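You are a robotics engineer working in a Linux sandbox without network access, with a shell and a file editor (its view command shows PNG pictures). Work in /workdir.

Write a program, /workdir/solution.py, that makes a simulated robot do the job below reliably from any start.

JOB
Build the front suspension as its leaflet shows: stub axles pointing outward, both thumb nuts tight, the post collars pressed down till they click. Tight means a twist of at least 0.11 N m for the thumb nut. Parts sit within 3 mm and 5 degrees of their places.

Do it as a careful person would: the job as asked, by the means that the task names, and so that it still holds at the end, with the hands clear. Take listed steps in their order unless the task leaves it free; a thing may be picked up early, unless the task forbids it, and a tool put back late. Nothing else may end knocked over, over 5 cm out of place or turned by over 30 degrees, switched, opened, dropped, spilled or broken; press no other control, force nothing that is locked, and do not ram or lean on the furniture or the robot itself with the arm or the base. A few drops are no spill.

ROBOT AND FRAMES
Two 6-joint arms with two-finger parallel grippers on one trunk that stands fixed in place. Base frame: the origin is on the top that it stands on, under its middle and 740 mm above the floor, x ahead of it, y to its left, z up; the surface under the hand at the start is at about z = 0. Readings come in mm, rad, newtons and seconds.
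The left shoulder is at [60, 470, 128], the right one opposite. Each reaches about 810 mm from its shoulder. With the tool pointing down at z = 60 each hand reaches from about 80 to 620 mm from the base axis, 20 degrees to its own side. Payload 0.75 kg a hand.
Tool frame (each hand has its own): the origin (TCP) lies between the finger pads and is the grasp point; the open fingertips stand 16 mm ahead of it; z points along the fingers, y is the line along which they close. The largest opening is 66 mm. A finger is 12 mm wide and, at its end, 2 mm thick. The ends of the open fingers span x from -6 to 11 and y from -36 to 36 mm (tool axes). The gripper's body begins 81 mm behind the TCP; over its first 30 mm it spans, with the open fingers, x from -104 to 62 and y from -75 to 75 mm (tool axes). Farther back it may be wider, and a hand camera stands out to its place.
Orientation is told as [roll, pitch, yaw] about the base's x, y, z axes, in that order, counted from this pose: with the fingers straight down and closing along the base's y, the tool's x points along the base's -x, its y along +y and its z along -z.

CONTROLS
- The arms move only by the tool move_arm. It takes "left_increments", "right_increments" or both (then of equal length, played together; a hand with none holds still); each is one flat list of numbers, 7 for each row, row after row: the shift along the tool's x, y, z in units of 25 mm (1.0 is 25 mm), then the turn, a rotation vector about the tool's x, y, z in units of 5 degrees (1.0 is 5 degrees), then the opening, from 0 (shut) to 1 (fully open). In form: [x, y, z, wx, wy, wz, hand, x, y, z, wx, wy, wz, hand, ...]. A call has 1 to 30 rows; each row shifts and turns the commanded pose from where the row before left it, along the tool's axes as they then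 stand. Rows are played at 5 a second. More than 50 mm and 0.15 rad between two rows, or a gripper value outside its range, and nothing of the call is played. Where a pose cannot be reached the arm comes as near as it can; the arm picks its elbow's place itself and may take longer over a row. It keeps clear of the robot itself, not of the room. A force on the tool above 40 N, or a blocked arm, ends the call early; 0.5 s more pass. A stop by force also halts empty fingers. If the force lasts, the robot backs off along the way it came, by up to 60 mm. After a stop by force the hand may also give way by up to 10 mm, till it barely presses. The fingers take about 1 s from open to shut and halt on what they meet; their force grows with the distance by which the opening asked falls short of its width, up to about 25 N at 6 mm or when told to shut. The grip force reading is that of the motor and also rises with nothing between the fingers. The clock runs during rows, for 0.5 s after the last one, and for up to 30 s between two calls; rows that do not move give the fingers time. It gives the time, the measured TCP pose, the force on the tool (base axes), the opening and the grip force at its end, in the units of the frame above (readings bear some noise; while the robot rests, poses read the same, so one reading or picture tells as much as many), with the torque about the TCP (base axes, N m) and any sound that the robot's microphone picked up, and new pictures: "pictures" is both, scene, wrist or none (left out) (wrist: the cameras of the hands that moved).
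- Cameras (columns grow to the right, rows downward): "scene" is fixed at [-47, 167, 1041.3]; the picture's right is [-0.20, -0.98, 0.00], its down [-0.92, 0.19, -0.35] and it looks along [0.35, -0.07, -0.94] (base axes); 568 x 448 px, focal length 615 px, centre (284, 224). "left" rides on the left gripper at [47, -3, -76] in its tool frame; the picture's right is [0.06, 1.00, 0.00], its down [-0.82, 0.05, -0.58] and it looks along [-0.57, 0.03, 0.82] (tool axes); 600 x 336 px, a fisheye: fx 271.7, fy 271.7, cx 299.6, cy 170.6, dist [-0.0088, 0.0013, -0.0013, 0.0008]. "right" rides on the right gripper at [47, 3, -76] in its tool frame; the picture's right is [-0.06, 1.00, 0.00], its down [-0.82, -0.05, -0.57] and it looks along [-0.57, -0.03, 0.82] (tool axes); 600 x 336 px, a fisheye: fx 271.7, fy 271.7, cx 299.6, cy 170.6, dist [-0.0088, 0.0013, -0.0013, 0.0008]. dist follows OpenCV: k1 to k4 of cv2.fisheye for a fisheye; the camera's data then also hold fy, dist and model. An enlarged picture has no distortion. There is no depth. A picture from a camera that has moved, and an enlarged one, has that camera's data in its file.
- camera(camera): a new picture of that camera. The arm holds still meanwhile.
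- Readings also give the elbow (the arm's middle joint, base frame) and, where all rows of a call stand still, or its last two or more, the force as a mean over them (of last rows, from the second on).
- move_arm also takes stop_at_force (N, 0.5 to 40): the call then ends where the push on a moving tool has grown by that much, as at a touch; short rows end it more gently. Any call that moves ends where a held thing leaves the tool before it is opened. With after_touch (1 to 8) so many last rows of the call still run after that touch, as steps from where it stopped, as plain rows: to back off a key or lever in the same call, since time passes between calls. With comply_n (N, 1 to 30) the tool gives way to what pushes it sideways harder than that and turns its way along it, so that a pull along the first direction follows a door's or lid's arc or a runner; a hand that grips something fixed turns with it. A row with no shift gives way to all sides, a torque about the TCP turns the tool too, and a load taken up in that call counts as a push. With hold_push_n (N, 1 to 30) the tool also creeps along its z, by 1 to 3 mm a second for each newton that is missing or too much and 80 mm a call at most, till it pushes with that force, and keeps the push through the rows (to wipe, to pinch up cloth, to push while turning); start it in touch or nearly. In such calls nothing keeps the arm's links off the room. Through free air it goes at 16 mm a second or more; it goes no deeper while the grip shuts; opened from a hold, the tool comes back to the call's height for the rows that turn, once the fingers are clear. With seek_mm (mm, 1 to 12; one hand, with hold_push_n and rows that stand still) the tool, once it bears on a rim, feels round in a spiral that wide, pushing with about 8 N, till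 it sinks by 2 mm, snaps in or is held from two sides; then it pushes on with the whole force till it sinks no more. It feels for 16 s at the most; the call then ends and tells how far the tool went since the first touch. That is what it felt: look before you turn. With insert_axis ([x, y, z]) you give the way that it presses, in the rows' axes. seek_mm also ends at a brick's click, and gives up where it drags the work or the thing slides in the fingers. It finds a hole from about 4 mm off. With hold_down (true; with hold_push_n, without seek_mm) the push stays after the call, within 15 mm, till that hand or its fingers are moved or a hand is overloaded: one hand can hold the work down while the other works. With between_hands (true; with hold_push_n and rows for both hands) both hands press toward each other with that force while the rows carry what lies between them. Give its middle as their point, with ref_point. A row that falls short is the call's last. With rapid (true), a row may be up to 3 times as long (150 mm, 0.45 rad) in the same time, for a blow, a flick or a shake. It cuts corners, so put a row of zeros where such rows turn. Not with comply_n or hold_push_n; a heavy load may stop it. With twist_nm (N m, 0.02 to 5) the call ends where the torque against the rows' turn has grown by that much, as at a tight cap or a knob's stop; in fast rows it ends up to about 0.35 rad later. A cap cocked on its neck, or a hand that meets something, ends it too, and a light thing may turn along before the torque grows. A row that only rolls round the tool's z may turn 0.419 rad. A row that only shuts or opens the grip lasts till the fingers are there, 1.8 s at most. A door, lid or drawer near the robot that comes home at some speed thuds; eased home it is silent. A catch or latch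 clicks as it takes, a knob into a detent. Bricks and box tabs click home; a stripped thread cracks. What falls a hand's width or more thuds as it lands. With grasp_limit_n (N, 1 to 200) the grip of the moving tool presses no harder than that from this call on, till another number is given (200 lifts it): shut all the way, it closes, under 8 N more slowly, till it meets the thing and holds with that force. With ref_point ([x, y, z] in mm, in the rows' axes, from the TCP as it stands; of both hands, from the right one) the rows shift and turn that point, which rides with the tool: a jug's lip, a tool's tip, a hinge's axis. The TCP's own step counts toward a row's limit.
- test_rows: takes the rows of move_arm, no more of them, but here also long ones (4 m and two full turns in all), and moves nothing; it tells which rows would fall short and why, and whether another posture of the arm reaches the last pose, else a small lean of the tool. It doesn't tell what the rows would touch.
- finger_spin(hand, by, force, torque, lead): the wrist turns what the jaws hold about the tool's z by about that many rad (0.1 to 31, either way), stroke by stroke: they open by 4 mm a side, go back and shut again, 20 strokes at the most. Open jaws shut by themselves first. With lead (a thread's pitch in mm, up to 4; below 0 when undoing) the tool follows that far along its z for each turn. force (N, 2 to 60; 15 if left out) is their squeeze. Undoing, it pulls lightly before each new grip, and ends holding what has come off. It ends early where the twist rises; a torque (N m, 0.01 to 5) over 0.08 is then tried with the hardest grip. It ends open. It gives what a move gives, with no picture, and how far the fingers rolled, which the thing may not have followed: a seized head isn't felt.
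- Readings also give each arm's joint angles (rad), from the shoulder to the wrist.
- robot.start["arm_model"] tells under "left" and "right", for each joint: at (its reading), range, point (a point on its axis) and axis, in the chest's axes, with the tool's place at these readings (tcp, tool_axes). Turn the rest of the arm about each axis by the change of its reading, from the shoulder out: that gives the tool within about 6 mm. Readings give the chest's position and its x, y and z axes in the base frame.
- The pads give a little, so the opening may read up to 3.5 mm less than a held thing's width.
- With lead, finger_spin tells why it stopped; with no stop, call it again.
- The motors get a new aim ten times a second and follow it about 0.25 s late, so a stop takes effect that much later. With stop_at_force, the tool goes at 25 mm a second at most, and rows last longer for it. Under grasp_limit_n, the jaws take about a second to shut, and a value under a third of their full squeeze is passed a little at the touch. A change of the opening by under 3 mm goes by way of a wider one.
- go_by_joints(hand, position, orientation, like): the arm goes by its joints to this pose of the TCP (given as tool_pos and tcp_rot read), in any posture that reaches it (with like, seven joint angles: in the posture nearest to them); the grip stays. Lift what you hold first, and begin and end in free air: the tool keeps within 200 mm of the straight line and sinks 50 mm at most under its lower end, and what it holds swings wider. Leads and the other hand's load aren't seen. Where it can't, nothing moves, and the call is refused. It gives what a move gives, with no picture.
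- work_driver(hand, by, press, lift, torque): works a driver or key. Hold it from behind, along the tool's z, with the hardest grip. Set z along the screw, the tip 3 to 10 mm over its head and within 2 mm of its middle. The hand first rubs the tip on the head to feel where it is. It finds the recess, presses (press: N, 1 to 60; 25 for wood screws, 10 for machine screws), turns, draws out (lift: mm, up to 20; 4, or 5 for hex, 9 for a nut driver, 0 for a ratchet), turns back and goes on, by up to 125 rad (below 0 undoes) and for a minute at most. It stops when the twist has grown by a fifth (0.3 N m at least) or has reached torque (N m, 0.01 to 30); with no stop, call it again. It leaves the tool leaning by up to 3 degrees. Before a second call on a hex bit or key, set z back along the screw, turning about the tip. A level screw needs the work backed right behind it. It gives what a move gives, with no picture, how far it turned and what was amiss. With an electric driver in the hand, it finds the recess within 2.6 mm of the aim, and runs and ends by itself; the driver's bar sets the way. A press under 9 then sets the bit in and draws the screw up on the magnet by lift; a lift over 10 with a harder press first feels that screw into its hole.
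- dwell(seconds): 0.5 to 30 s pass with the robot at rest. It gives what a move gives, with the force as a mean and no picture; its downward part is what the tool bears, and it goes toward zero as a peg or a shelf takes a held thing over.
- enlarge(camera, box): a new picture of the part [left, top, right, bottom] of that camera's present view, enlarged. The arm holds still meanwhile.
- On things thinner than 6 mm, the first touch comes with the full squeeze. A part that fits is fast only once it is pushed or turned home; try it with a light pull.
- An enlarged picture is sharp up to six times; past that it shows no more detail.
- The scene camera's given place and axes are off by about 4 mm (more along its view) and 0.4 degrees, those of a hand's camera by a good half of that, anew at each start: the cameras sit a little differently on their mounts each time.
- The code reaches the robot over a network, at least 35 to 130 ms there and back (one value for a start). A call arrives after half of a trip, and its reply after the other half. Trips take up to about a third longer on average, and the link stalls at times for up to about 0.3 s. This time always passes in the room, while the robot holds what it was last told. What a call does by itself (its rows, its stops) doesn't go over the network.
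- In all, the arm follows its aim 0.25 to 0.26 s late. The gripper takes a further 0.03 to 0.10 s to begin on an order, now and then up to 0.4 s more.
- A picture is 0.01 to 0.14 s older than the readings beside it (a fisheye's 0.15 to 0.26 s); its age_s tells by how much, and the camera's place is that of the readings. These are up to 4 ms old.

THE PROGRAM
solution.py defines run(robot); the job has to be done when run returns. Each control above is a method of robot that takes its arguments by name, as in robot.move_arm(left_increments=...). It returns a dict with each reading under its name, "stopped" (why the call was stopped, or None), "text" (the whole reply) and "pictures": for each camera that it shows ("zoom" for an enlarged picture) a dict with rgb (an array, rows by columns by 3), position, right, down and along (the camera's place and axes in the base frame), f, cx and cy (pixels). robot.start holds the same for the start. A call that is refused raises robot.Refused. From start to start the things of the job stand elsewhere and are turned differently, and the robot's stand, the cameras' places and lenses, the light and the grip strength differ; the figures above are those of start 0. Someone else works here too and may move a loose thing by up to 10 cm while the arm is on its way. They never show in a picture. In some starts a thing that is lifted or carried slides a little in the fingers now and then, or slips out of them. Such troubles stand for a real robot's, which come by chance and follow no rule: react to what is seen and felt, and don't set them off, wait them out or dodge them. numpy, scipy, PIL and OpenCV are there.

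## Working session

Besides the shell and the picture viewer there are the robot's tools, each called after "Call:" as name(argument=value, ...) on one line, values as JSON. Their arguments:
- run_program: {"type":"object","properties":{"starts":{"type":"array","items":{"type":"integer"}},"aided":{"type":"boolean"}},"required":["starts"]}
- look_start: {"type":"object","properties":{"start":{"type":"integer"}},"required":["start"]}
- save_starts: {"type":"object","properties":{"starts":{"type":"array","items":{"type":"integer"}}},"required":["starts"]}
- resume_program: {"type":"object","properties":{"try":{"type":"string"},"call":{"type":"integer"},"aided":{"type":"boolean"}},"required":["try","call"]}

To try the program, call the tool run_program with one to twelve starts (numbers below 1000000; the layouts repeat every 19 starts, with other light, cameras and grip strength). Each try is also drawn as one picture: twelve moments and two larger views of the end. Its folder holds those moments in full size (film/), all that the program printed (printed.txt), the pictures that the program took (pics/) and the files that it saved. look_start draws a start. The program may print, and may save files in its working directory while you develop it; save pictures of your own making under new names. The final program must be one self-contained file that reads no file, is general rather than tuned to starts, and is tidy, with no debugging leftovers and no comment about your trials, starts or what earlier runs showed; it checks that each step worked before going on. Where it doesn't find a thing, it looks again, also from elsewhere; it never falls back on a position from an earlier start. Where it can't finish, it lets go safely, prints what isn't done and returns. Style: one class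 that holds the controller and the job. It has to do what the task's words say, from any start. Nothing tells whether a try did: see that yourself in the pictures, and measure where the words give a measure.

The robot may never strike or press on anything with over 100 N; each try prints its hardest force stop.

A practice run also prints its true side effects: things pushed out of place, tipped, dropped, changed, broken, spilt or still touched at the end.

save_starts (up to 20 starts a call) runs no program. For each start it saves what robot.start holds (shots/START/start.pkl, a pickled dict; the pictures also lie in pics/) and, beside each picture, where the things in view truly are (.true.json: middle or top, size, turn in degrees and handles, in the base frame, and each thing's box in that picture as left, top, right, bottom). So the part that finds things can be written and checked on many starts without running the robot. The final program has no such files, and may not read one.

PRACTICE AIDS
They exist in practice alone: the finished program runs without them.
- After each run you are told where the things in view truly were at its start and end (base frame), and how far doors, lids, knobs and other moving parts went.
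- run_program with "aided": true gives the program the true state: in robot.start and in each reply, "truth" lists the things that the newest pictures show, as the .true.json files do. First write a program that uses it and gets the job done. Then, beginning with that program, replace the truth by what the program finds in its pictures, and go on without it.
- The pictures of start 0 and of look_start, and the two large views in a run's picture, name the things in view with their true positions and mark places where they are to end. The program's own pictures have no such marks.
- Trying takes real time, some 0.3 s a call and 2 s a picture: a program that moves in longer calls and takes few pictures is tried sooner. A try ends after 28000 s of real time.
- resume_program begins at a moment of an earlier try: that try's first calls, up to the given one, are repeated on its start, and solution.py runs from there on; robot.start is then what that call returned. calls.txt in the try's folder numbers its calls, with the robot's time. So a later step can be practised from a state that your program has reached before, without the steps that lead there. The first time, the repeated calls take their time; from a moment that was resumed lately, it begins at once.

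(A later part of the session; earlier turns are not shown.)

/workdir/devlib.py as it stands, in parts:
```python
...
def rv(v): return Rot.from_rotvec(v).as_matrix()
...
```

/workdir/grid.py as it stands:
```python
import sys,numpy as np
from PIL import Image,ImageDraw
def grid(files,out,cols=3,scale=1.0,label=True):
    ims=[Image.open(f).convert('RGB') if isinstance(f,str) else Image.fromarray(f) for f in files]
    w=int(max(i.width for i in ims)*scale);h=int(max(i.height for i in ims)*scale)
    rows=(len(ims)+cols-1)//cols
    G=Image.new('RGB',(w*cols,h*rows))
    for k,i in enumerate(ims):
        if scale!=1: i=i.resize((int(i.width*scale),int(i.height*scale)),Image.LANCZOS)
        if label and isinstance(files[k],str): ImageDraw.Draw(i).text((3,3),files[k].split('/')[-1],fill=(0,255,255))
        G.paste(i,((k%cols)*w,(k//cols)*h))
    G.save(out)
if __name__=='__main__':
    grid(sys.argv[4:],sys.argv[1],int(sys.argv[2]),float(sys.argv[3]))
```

View /workdir/tmp/a.png

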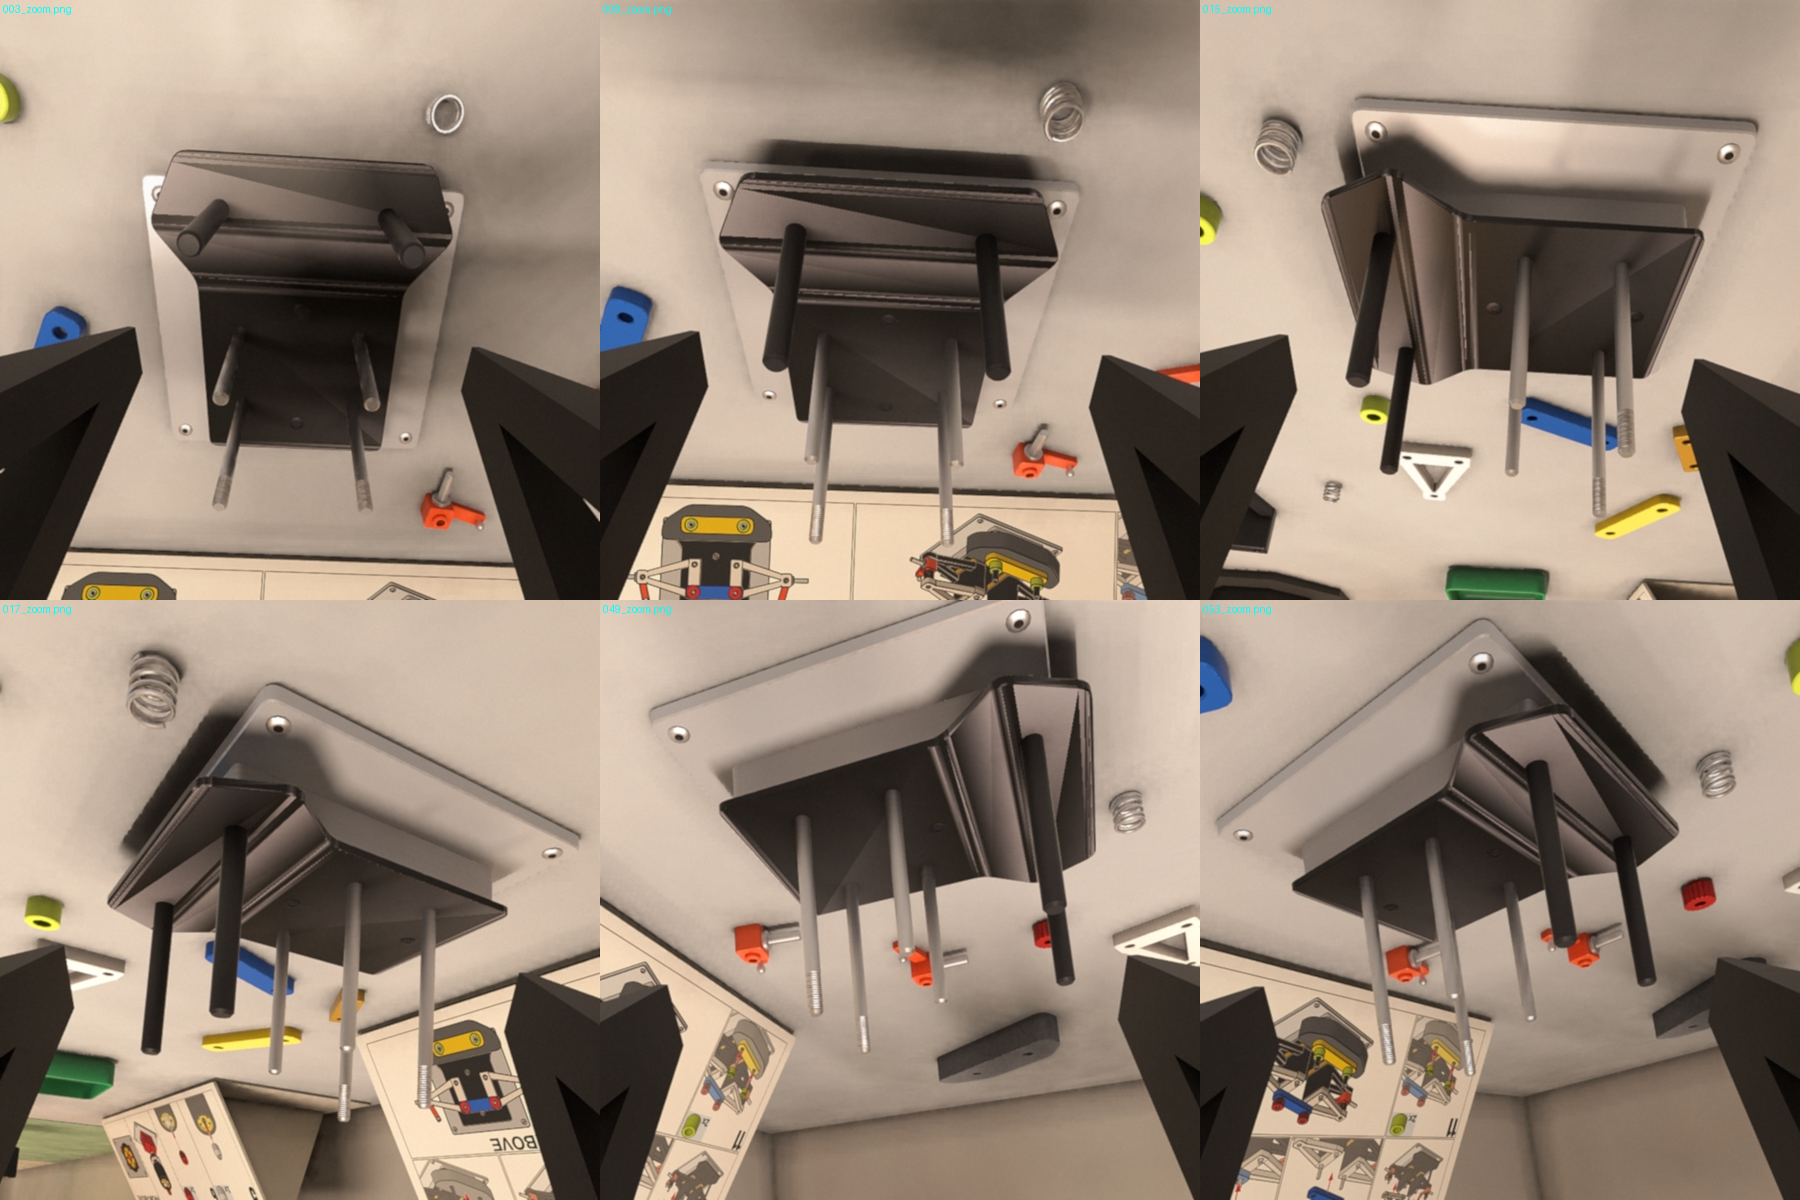

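View /workdir/tmp/b.png

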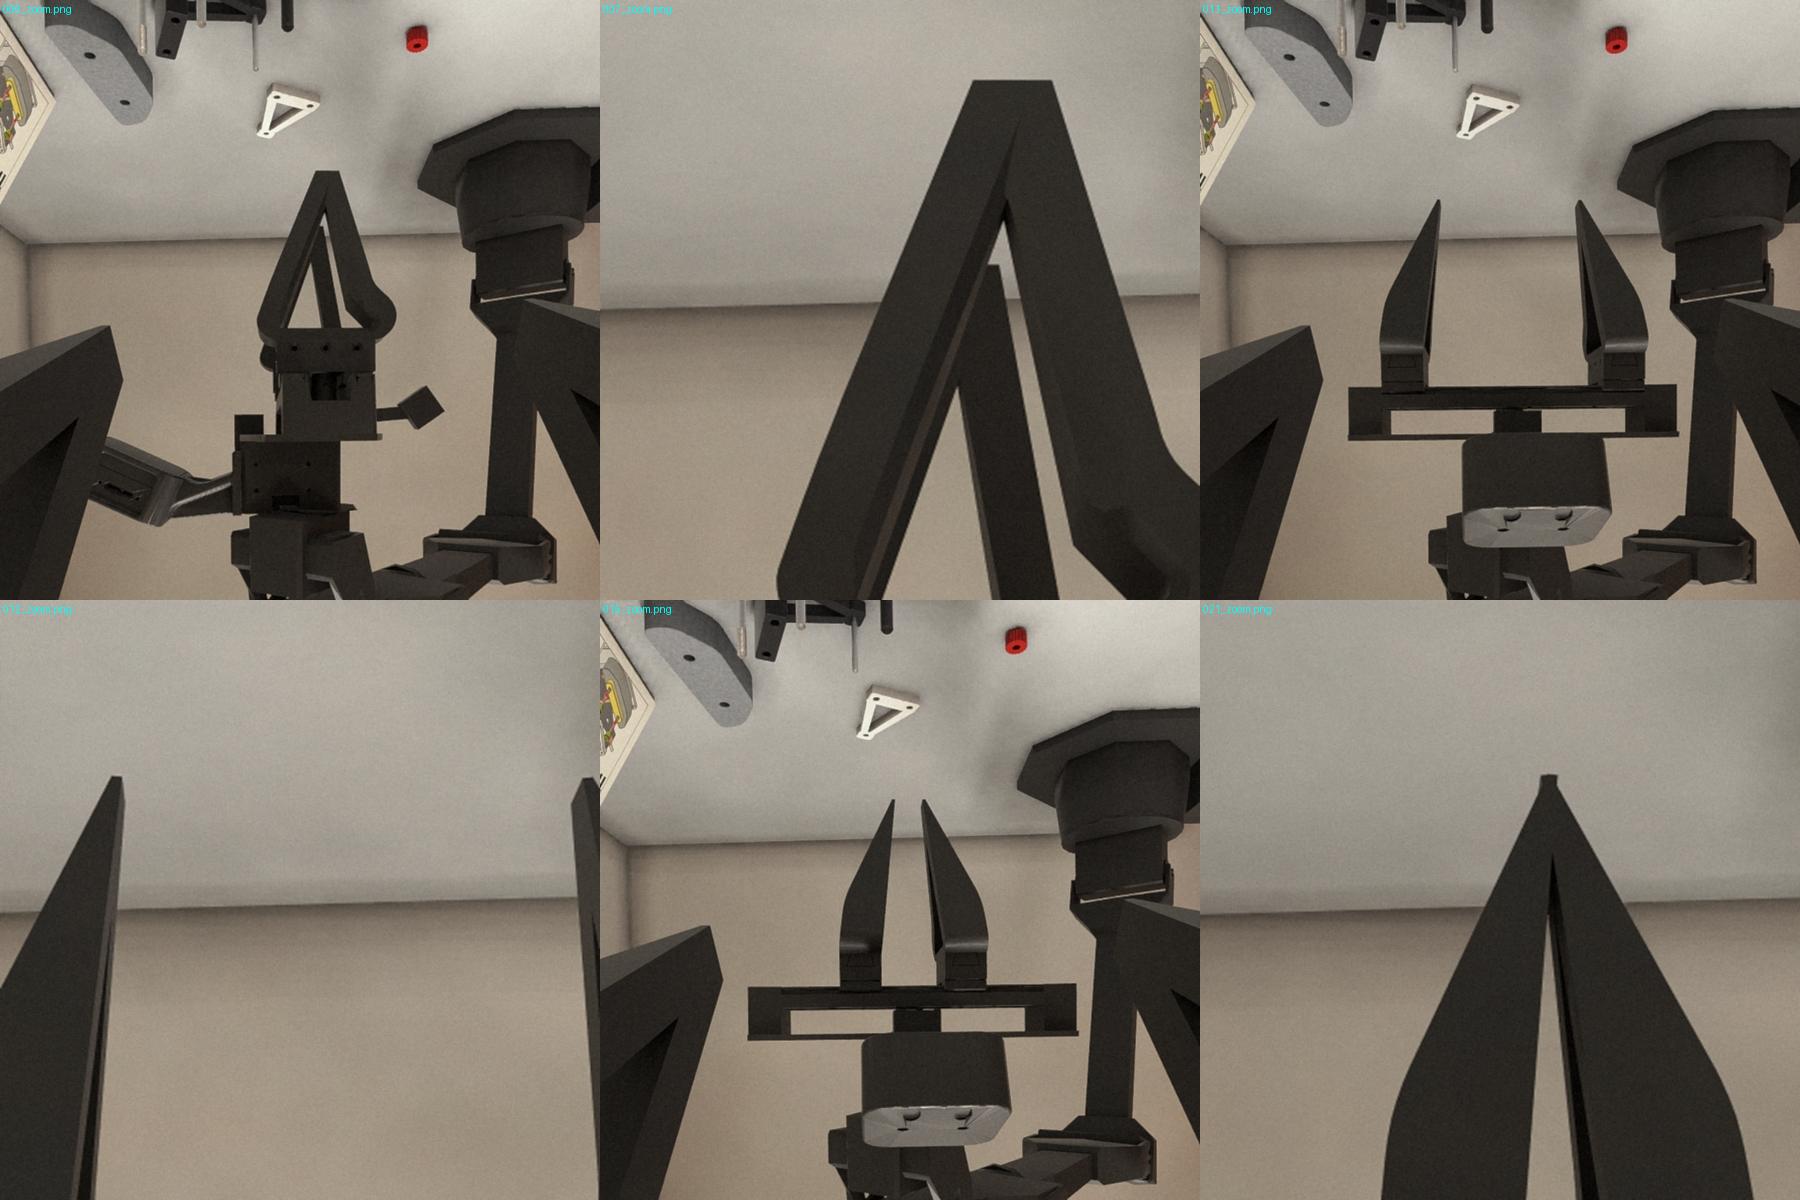

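View /workdir/tmp/c.png

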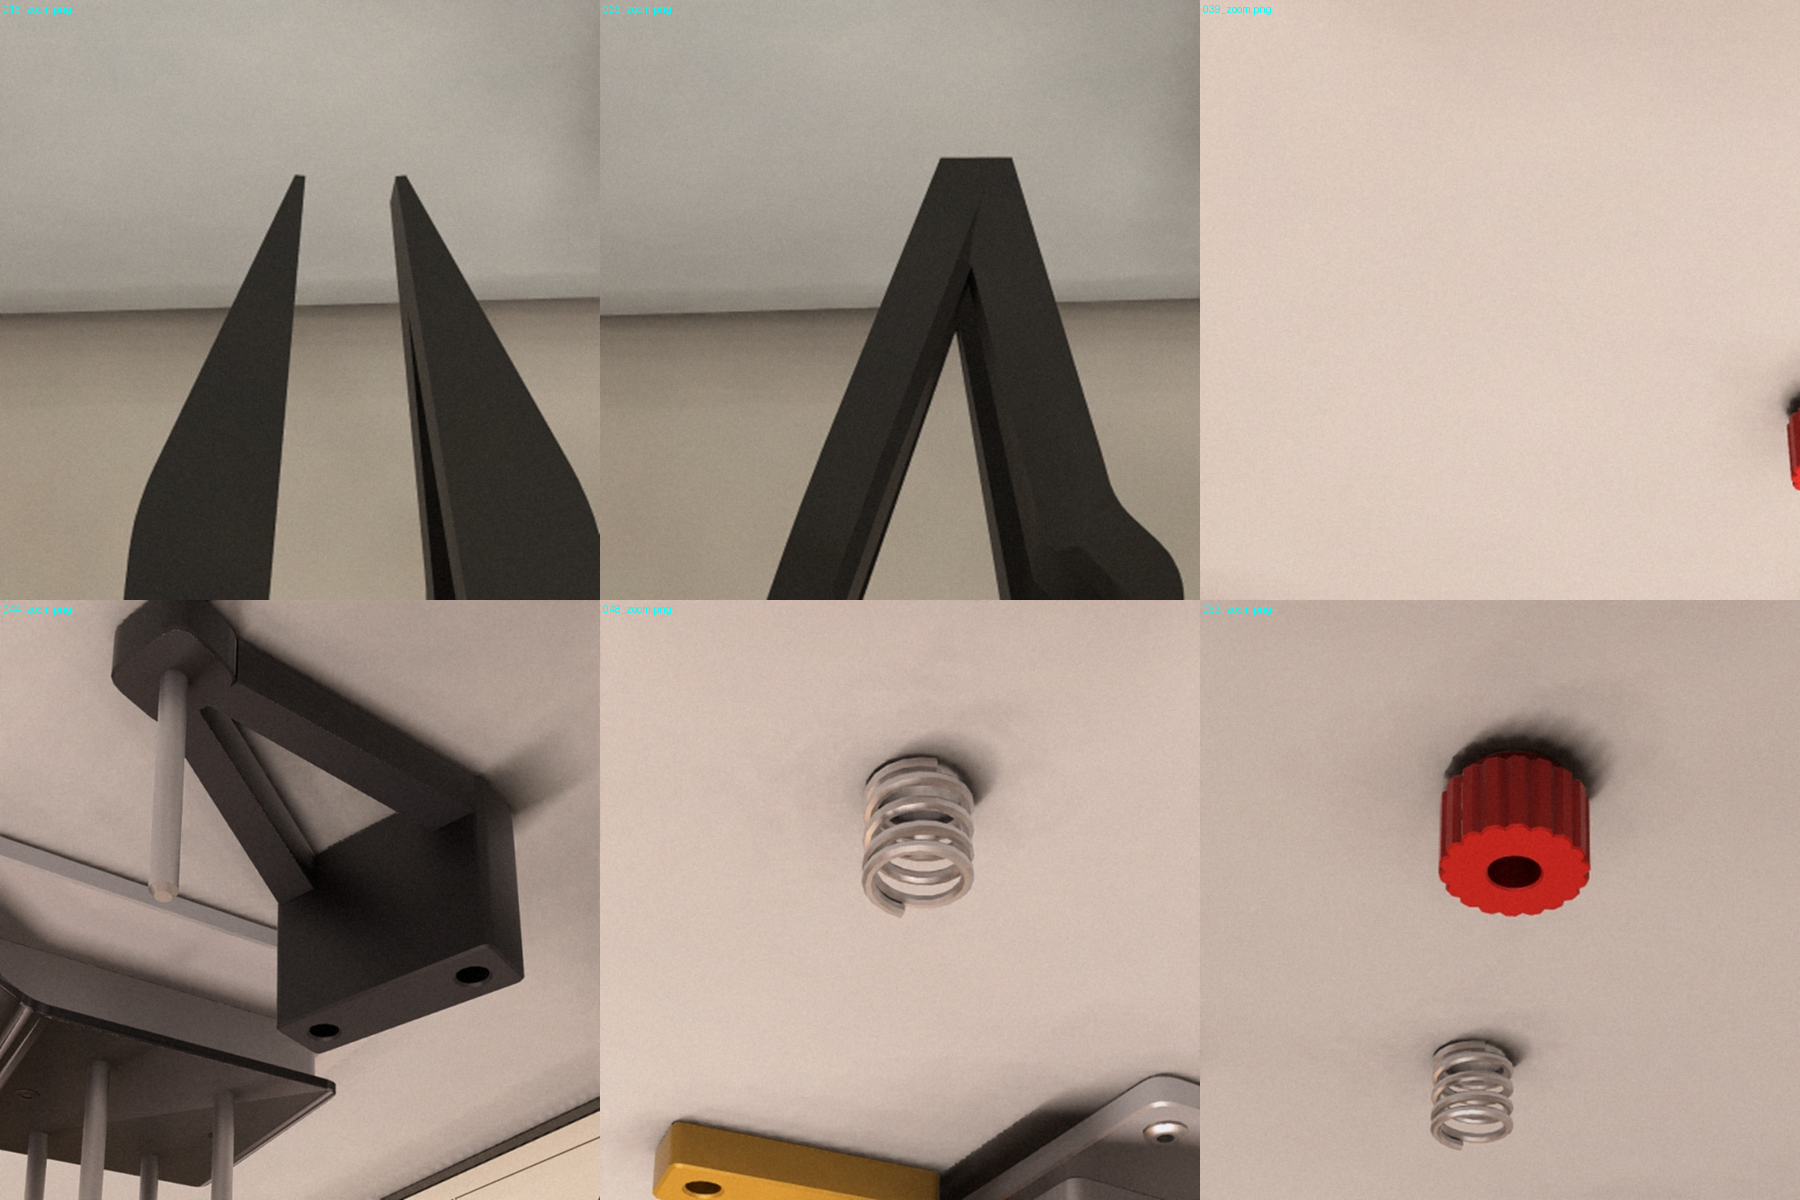

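```bash
cd /workdir; cat dev/base.py dev/kin.py > devlib.py; cat > ba0.py <<'E'
from devlib import *
from scipy.optimize import least_squares
log=pickle.load(open('runs/006_start0/log.pkl','rb'))
for i,l in enumerate(log): print(i,l[0],l[1],l[5]['position'],l[5]['f'])
V={0:dict(postR=(190,243),postL=(412,253),pinR=(221,398),pinL=(372,404),studR=(219,503),studL=(365,507),srR=(185,430),srL=(405,437),crR=(208,442),crL=(384,449),nR=(174,151),nL=(433,163),wR=(150,214),wL=(451,228),waR=(197,288),waL=(405,296),bfR=(141,174),bfL=(465,191),brR=(172,441),brL=(417,448),m1=(302,311),m2=(297,423)),
2:dict(postR=(176,362),postL=(397,372),pinR=(211,459),pinL=(356,462),studR=(215,539),studL=(347,541),sfR=(123,191),sfL=(458,210),srR=(169,395),srL=(400,403),m1=(289,319),m2=(285,407),crR=(196,421),crL=(372,426),wR=(119,241),wL=(459,258),pbR=(195,231),pbL=(386,241)),
5:dict(sfL=(175,131),srL=(528,154),postL=(158,380),postR=(190,468),pinL=(317,402),pinR=(311,470),studL=(425,450),studR=(398,513),m1=(294,308),m2=(438,316),crL=(504,236),crR=(446,377),nL=(120,201),wL=(195,176),waL=(262,221),wR=(225,384),waR=(268,368),bfL=(152,108),brL=(559,132),pbL=(183,238),pbR=(206,349)),
6:dict(sfL=(278,125),srL=(552,253),postL=(222,412),postR=(151,449),pinL=(346,448),pinR=(275,470),studL=(423,503),studR=(343,518),m1=(293,303),m2=(407,340),crL=(508,314),crR=(372,374),pbL=(236,230),pbR=(164,305)),
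}
def pts(s):
    d={}
    for n,(x,y,z) in dict(post=s[0:3],pin=(-s[3],s[4],s[5]),stud=(s[3],s[4],s[6]),sr=(s[7],s[8],s[9]),sf=(s[10],s[8],s[9]),cr=(s[11],s[12],s[13]),n=(s[14],s[15],s[13]),w=(s[16],s[17],s[13]),wa=(s[18],s[19],s[13]),bf=(s[20],s[21],3),br=(s[22],s[21],3),pb=(s[0],s[1],s[13])).items():
        d[n+'L']=np.array([x,y,z]);d[n+'R']=np.array([x,-y,z])
    d['m1']=np.array([s[23],0,s[13]]);d['m2']=np.array([s[24],0,s[13]])
    return d
s0=np.array([-70,31,75,16,24,70,85,35,50,5,-70,35,35,20,-85,40,-60,50,-35,35,-75,55,40,-25,25.])
def res(x):
    d=pts(x[:25]);out=[]
    W=rv([0,0,x[25]])
    for k,(i,v) in enumerate(V.items()):
        p=log[i][5];c=x[28+6*k:34+6*k]
        M=np.array([p['right'],p['down'],p['along']])@rv(c[:3]);pos=p['position']+c[3:]
        for n,u in v.items():
            X=M@(W@d[n]+[x[26],x[27],0]-pos);out+=[p['f']*X[0]/X[2]+p['cx']-u[0],p['f']*X[1]/X[2]+p['cy']-u[1]]
        out+=list(c[:3]/0.2)+list(c[3:]/20)
    out.append((x[4]-24)*10)
    return np.array(out)
r=least_squares(res,np.r_[s0,0,370,108,np.zeros(24)])
print(np.sqrt(np.mean(r.fun**2)))
for n,p in pts(r.x).items():
    if n[-1]!='R':print(n,p)
print(r.x[25:28]);c=r.x[28:].reshape(-1,6);print(np.degrees(c[:,:3]),c[:,3:])
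E
python3 ba0.py; python3 grid.py tmp/a.png 3 1 $(ls runs/006_start0/pics/*zoom.png | sed -n '12,17p')
```

```text
0 chassis left [271.8 104.7 215. ] 507.8
1 chassis left [318.7 106.6 237.7] 538.7
2 chassis left [178.1 103.7 185.7] 607.2
3 chassis left [292.5 165.7 223.6] 538.9
4 chassis left [339.  184.5 224.1] 538.9
5 chassis left [344.1 288.  172.7] 612.6
6 chassis left [228.8 304.5 132.2] 686.4
7 chassis left [378.7 177.5 223.9] 538.7
8 chassis left [330.9 130.  237.8] 535.7
9 chassis left [291.7  56.  210.7] 495.9
10 chassis left [341.3  63.7 220.6] 498.3
11 cross brace right [302.6  -3.4 137.1] 625.8
12 cross brace right [339.2 -73.4 138.2] 632.8
13 bumper plate right [ 367.1 -135.2  138.1] 629.3
14 bumper plate right [ 405.8 -205.7  136.8] 626.1
15 chassis right [ 304.4 -109.6  159.4] 695.1
16 chassis right [228. -90. 139.] 685.5
1.2494477949281098
postL [-62.014  29.964  75.751]
pinL [-15.848  24.     76.686]
studL [15.848 24.    90.784]
srL [43.539 55.37   4.133]
sfL [-63.038  55.37    4.133]
crL [39.452 40.182 21.509]
nL [-79.27   43.923  21.509]
wL [-57.165  54.686  21.509]
waL [-34.864  40.068  21.509]
bfL [-69.14   61.881   3.   ]
brL [50.512 61.881  3.   ]
pbL [-62.014  29.964  21.509]
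m1 [-25.649   0.     21.509]
m2 [27.173  0.    21.509]
[  0.012 365.622 106.534]
[[ 0.046 -1.177  0.052]
 [-0.453 -1.743 -1.14 ]
 [ 0.033 -0.406  0.09 ]
 [ 0.308 -0.103 -0.011]] [[-0.527  1.474  2.681]
 [ 0.077 -0.05  -1.014]
 [ 0.652 -1.412 -0.245]
 [-0.206 -0.017 -2.119]]
```

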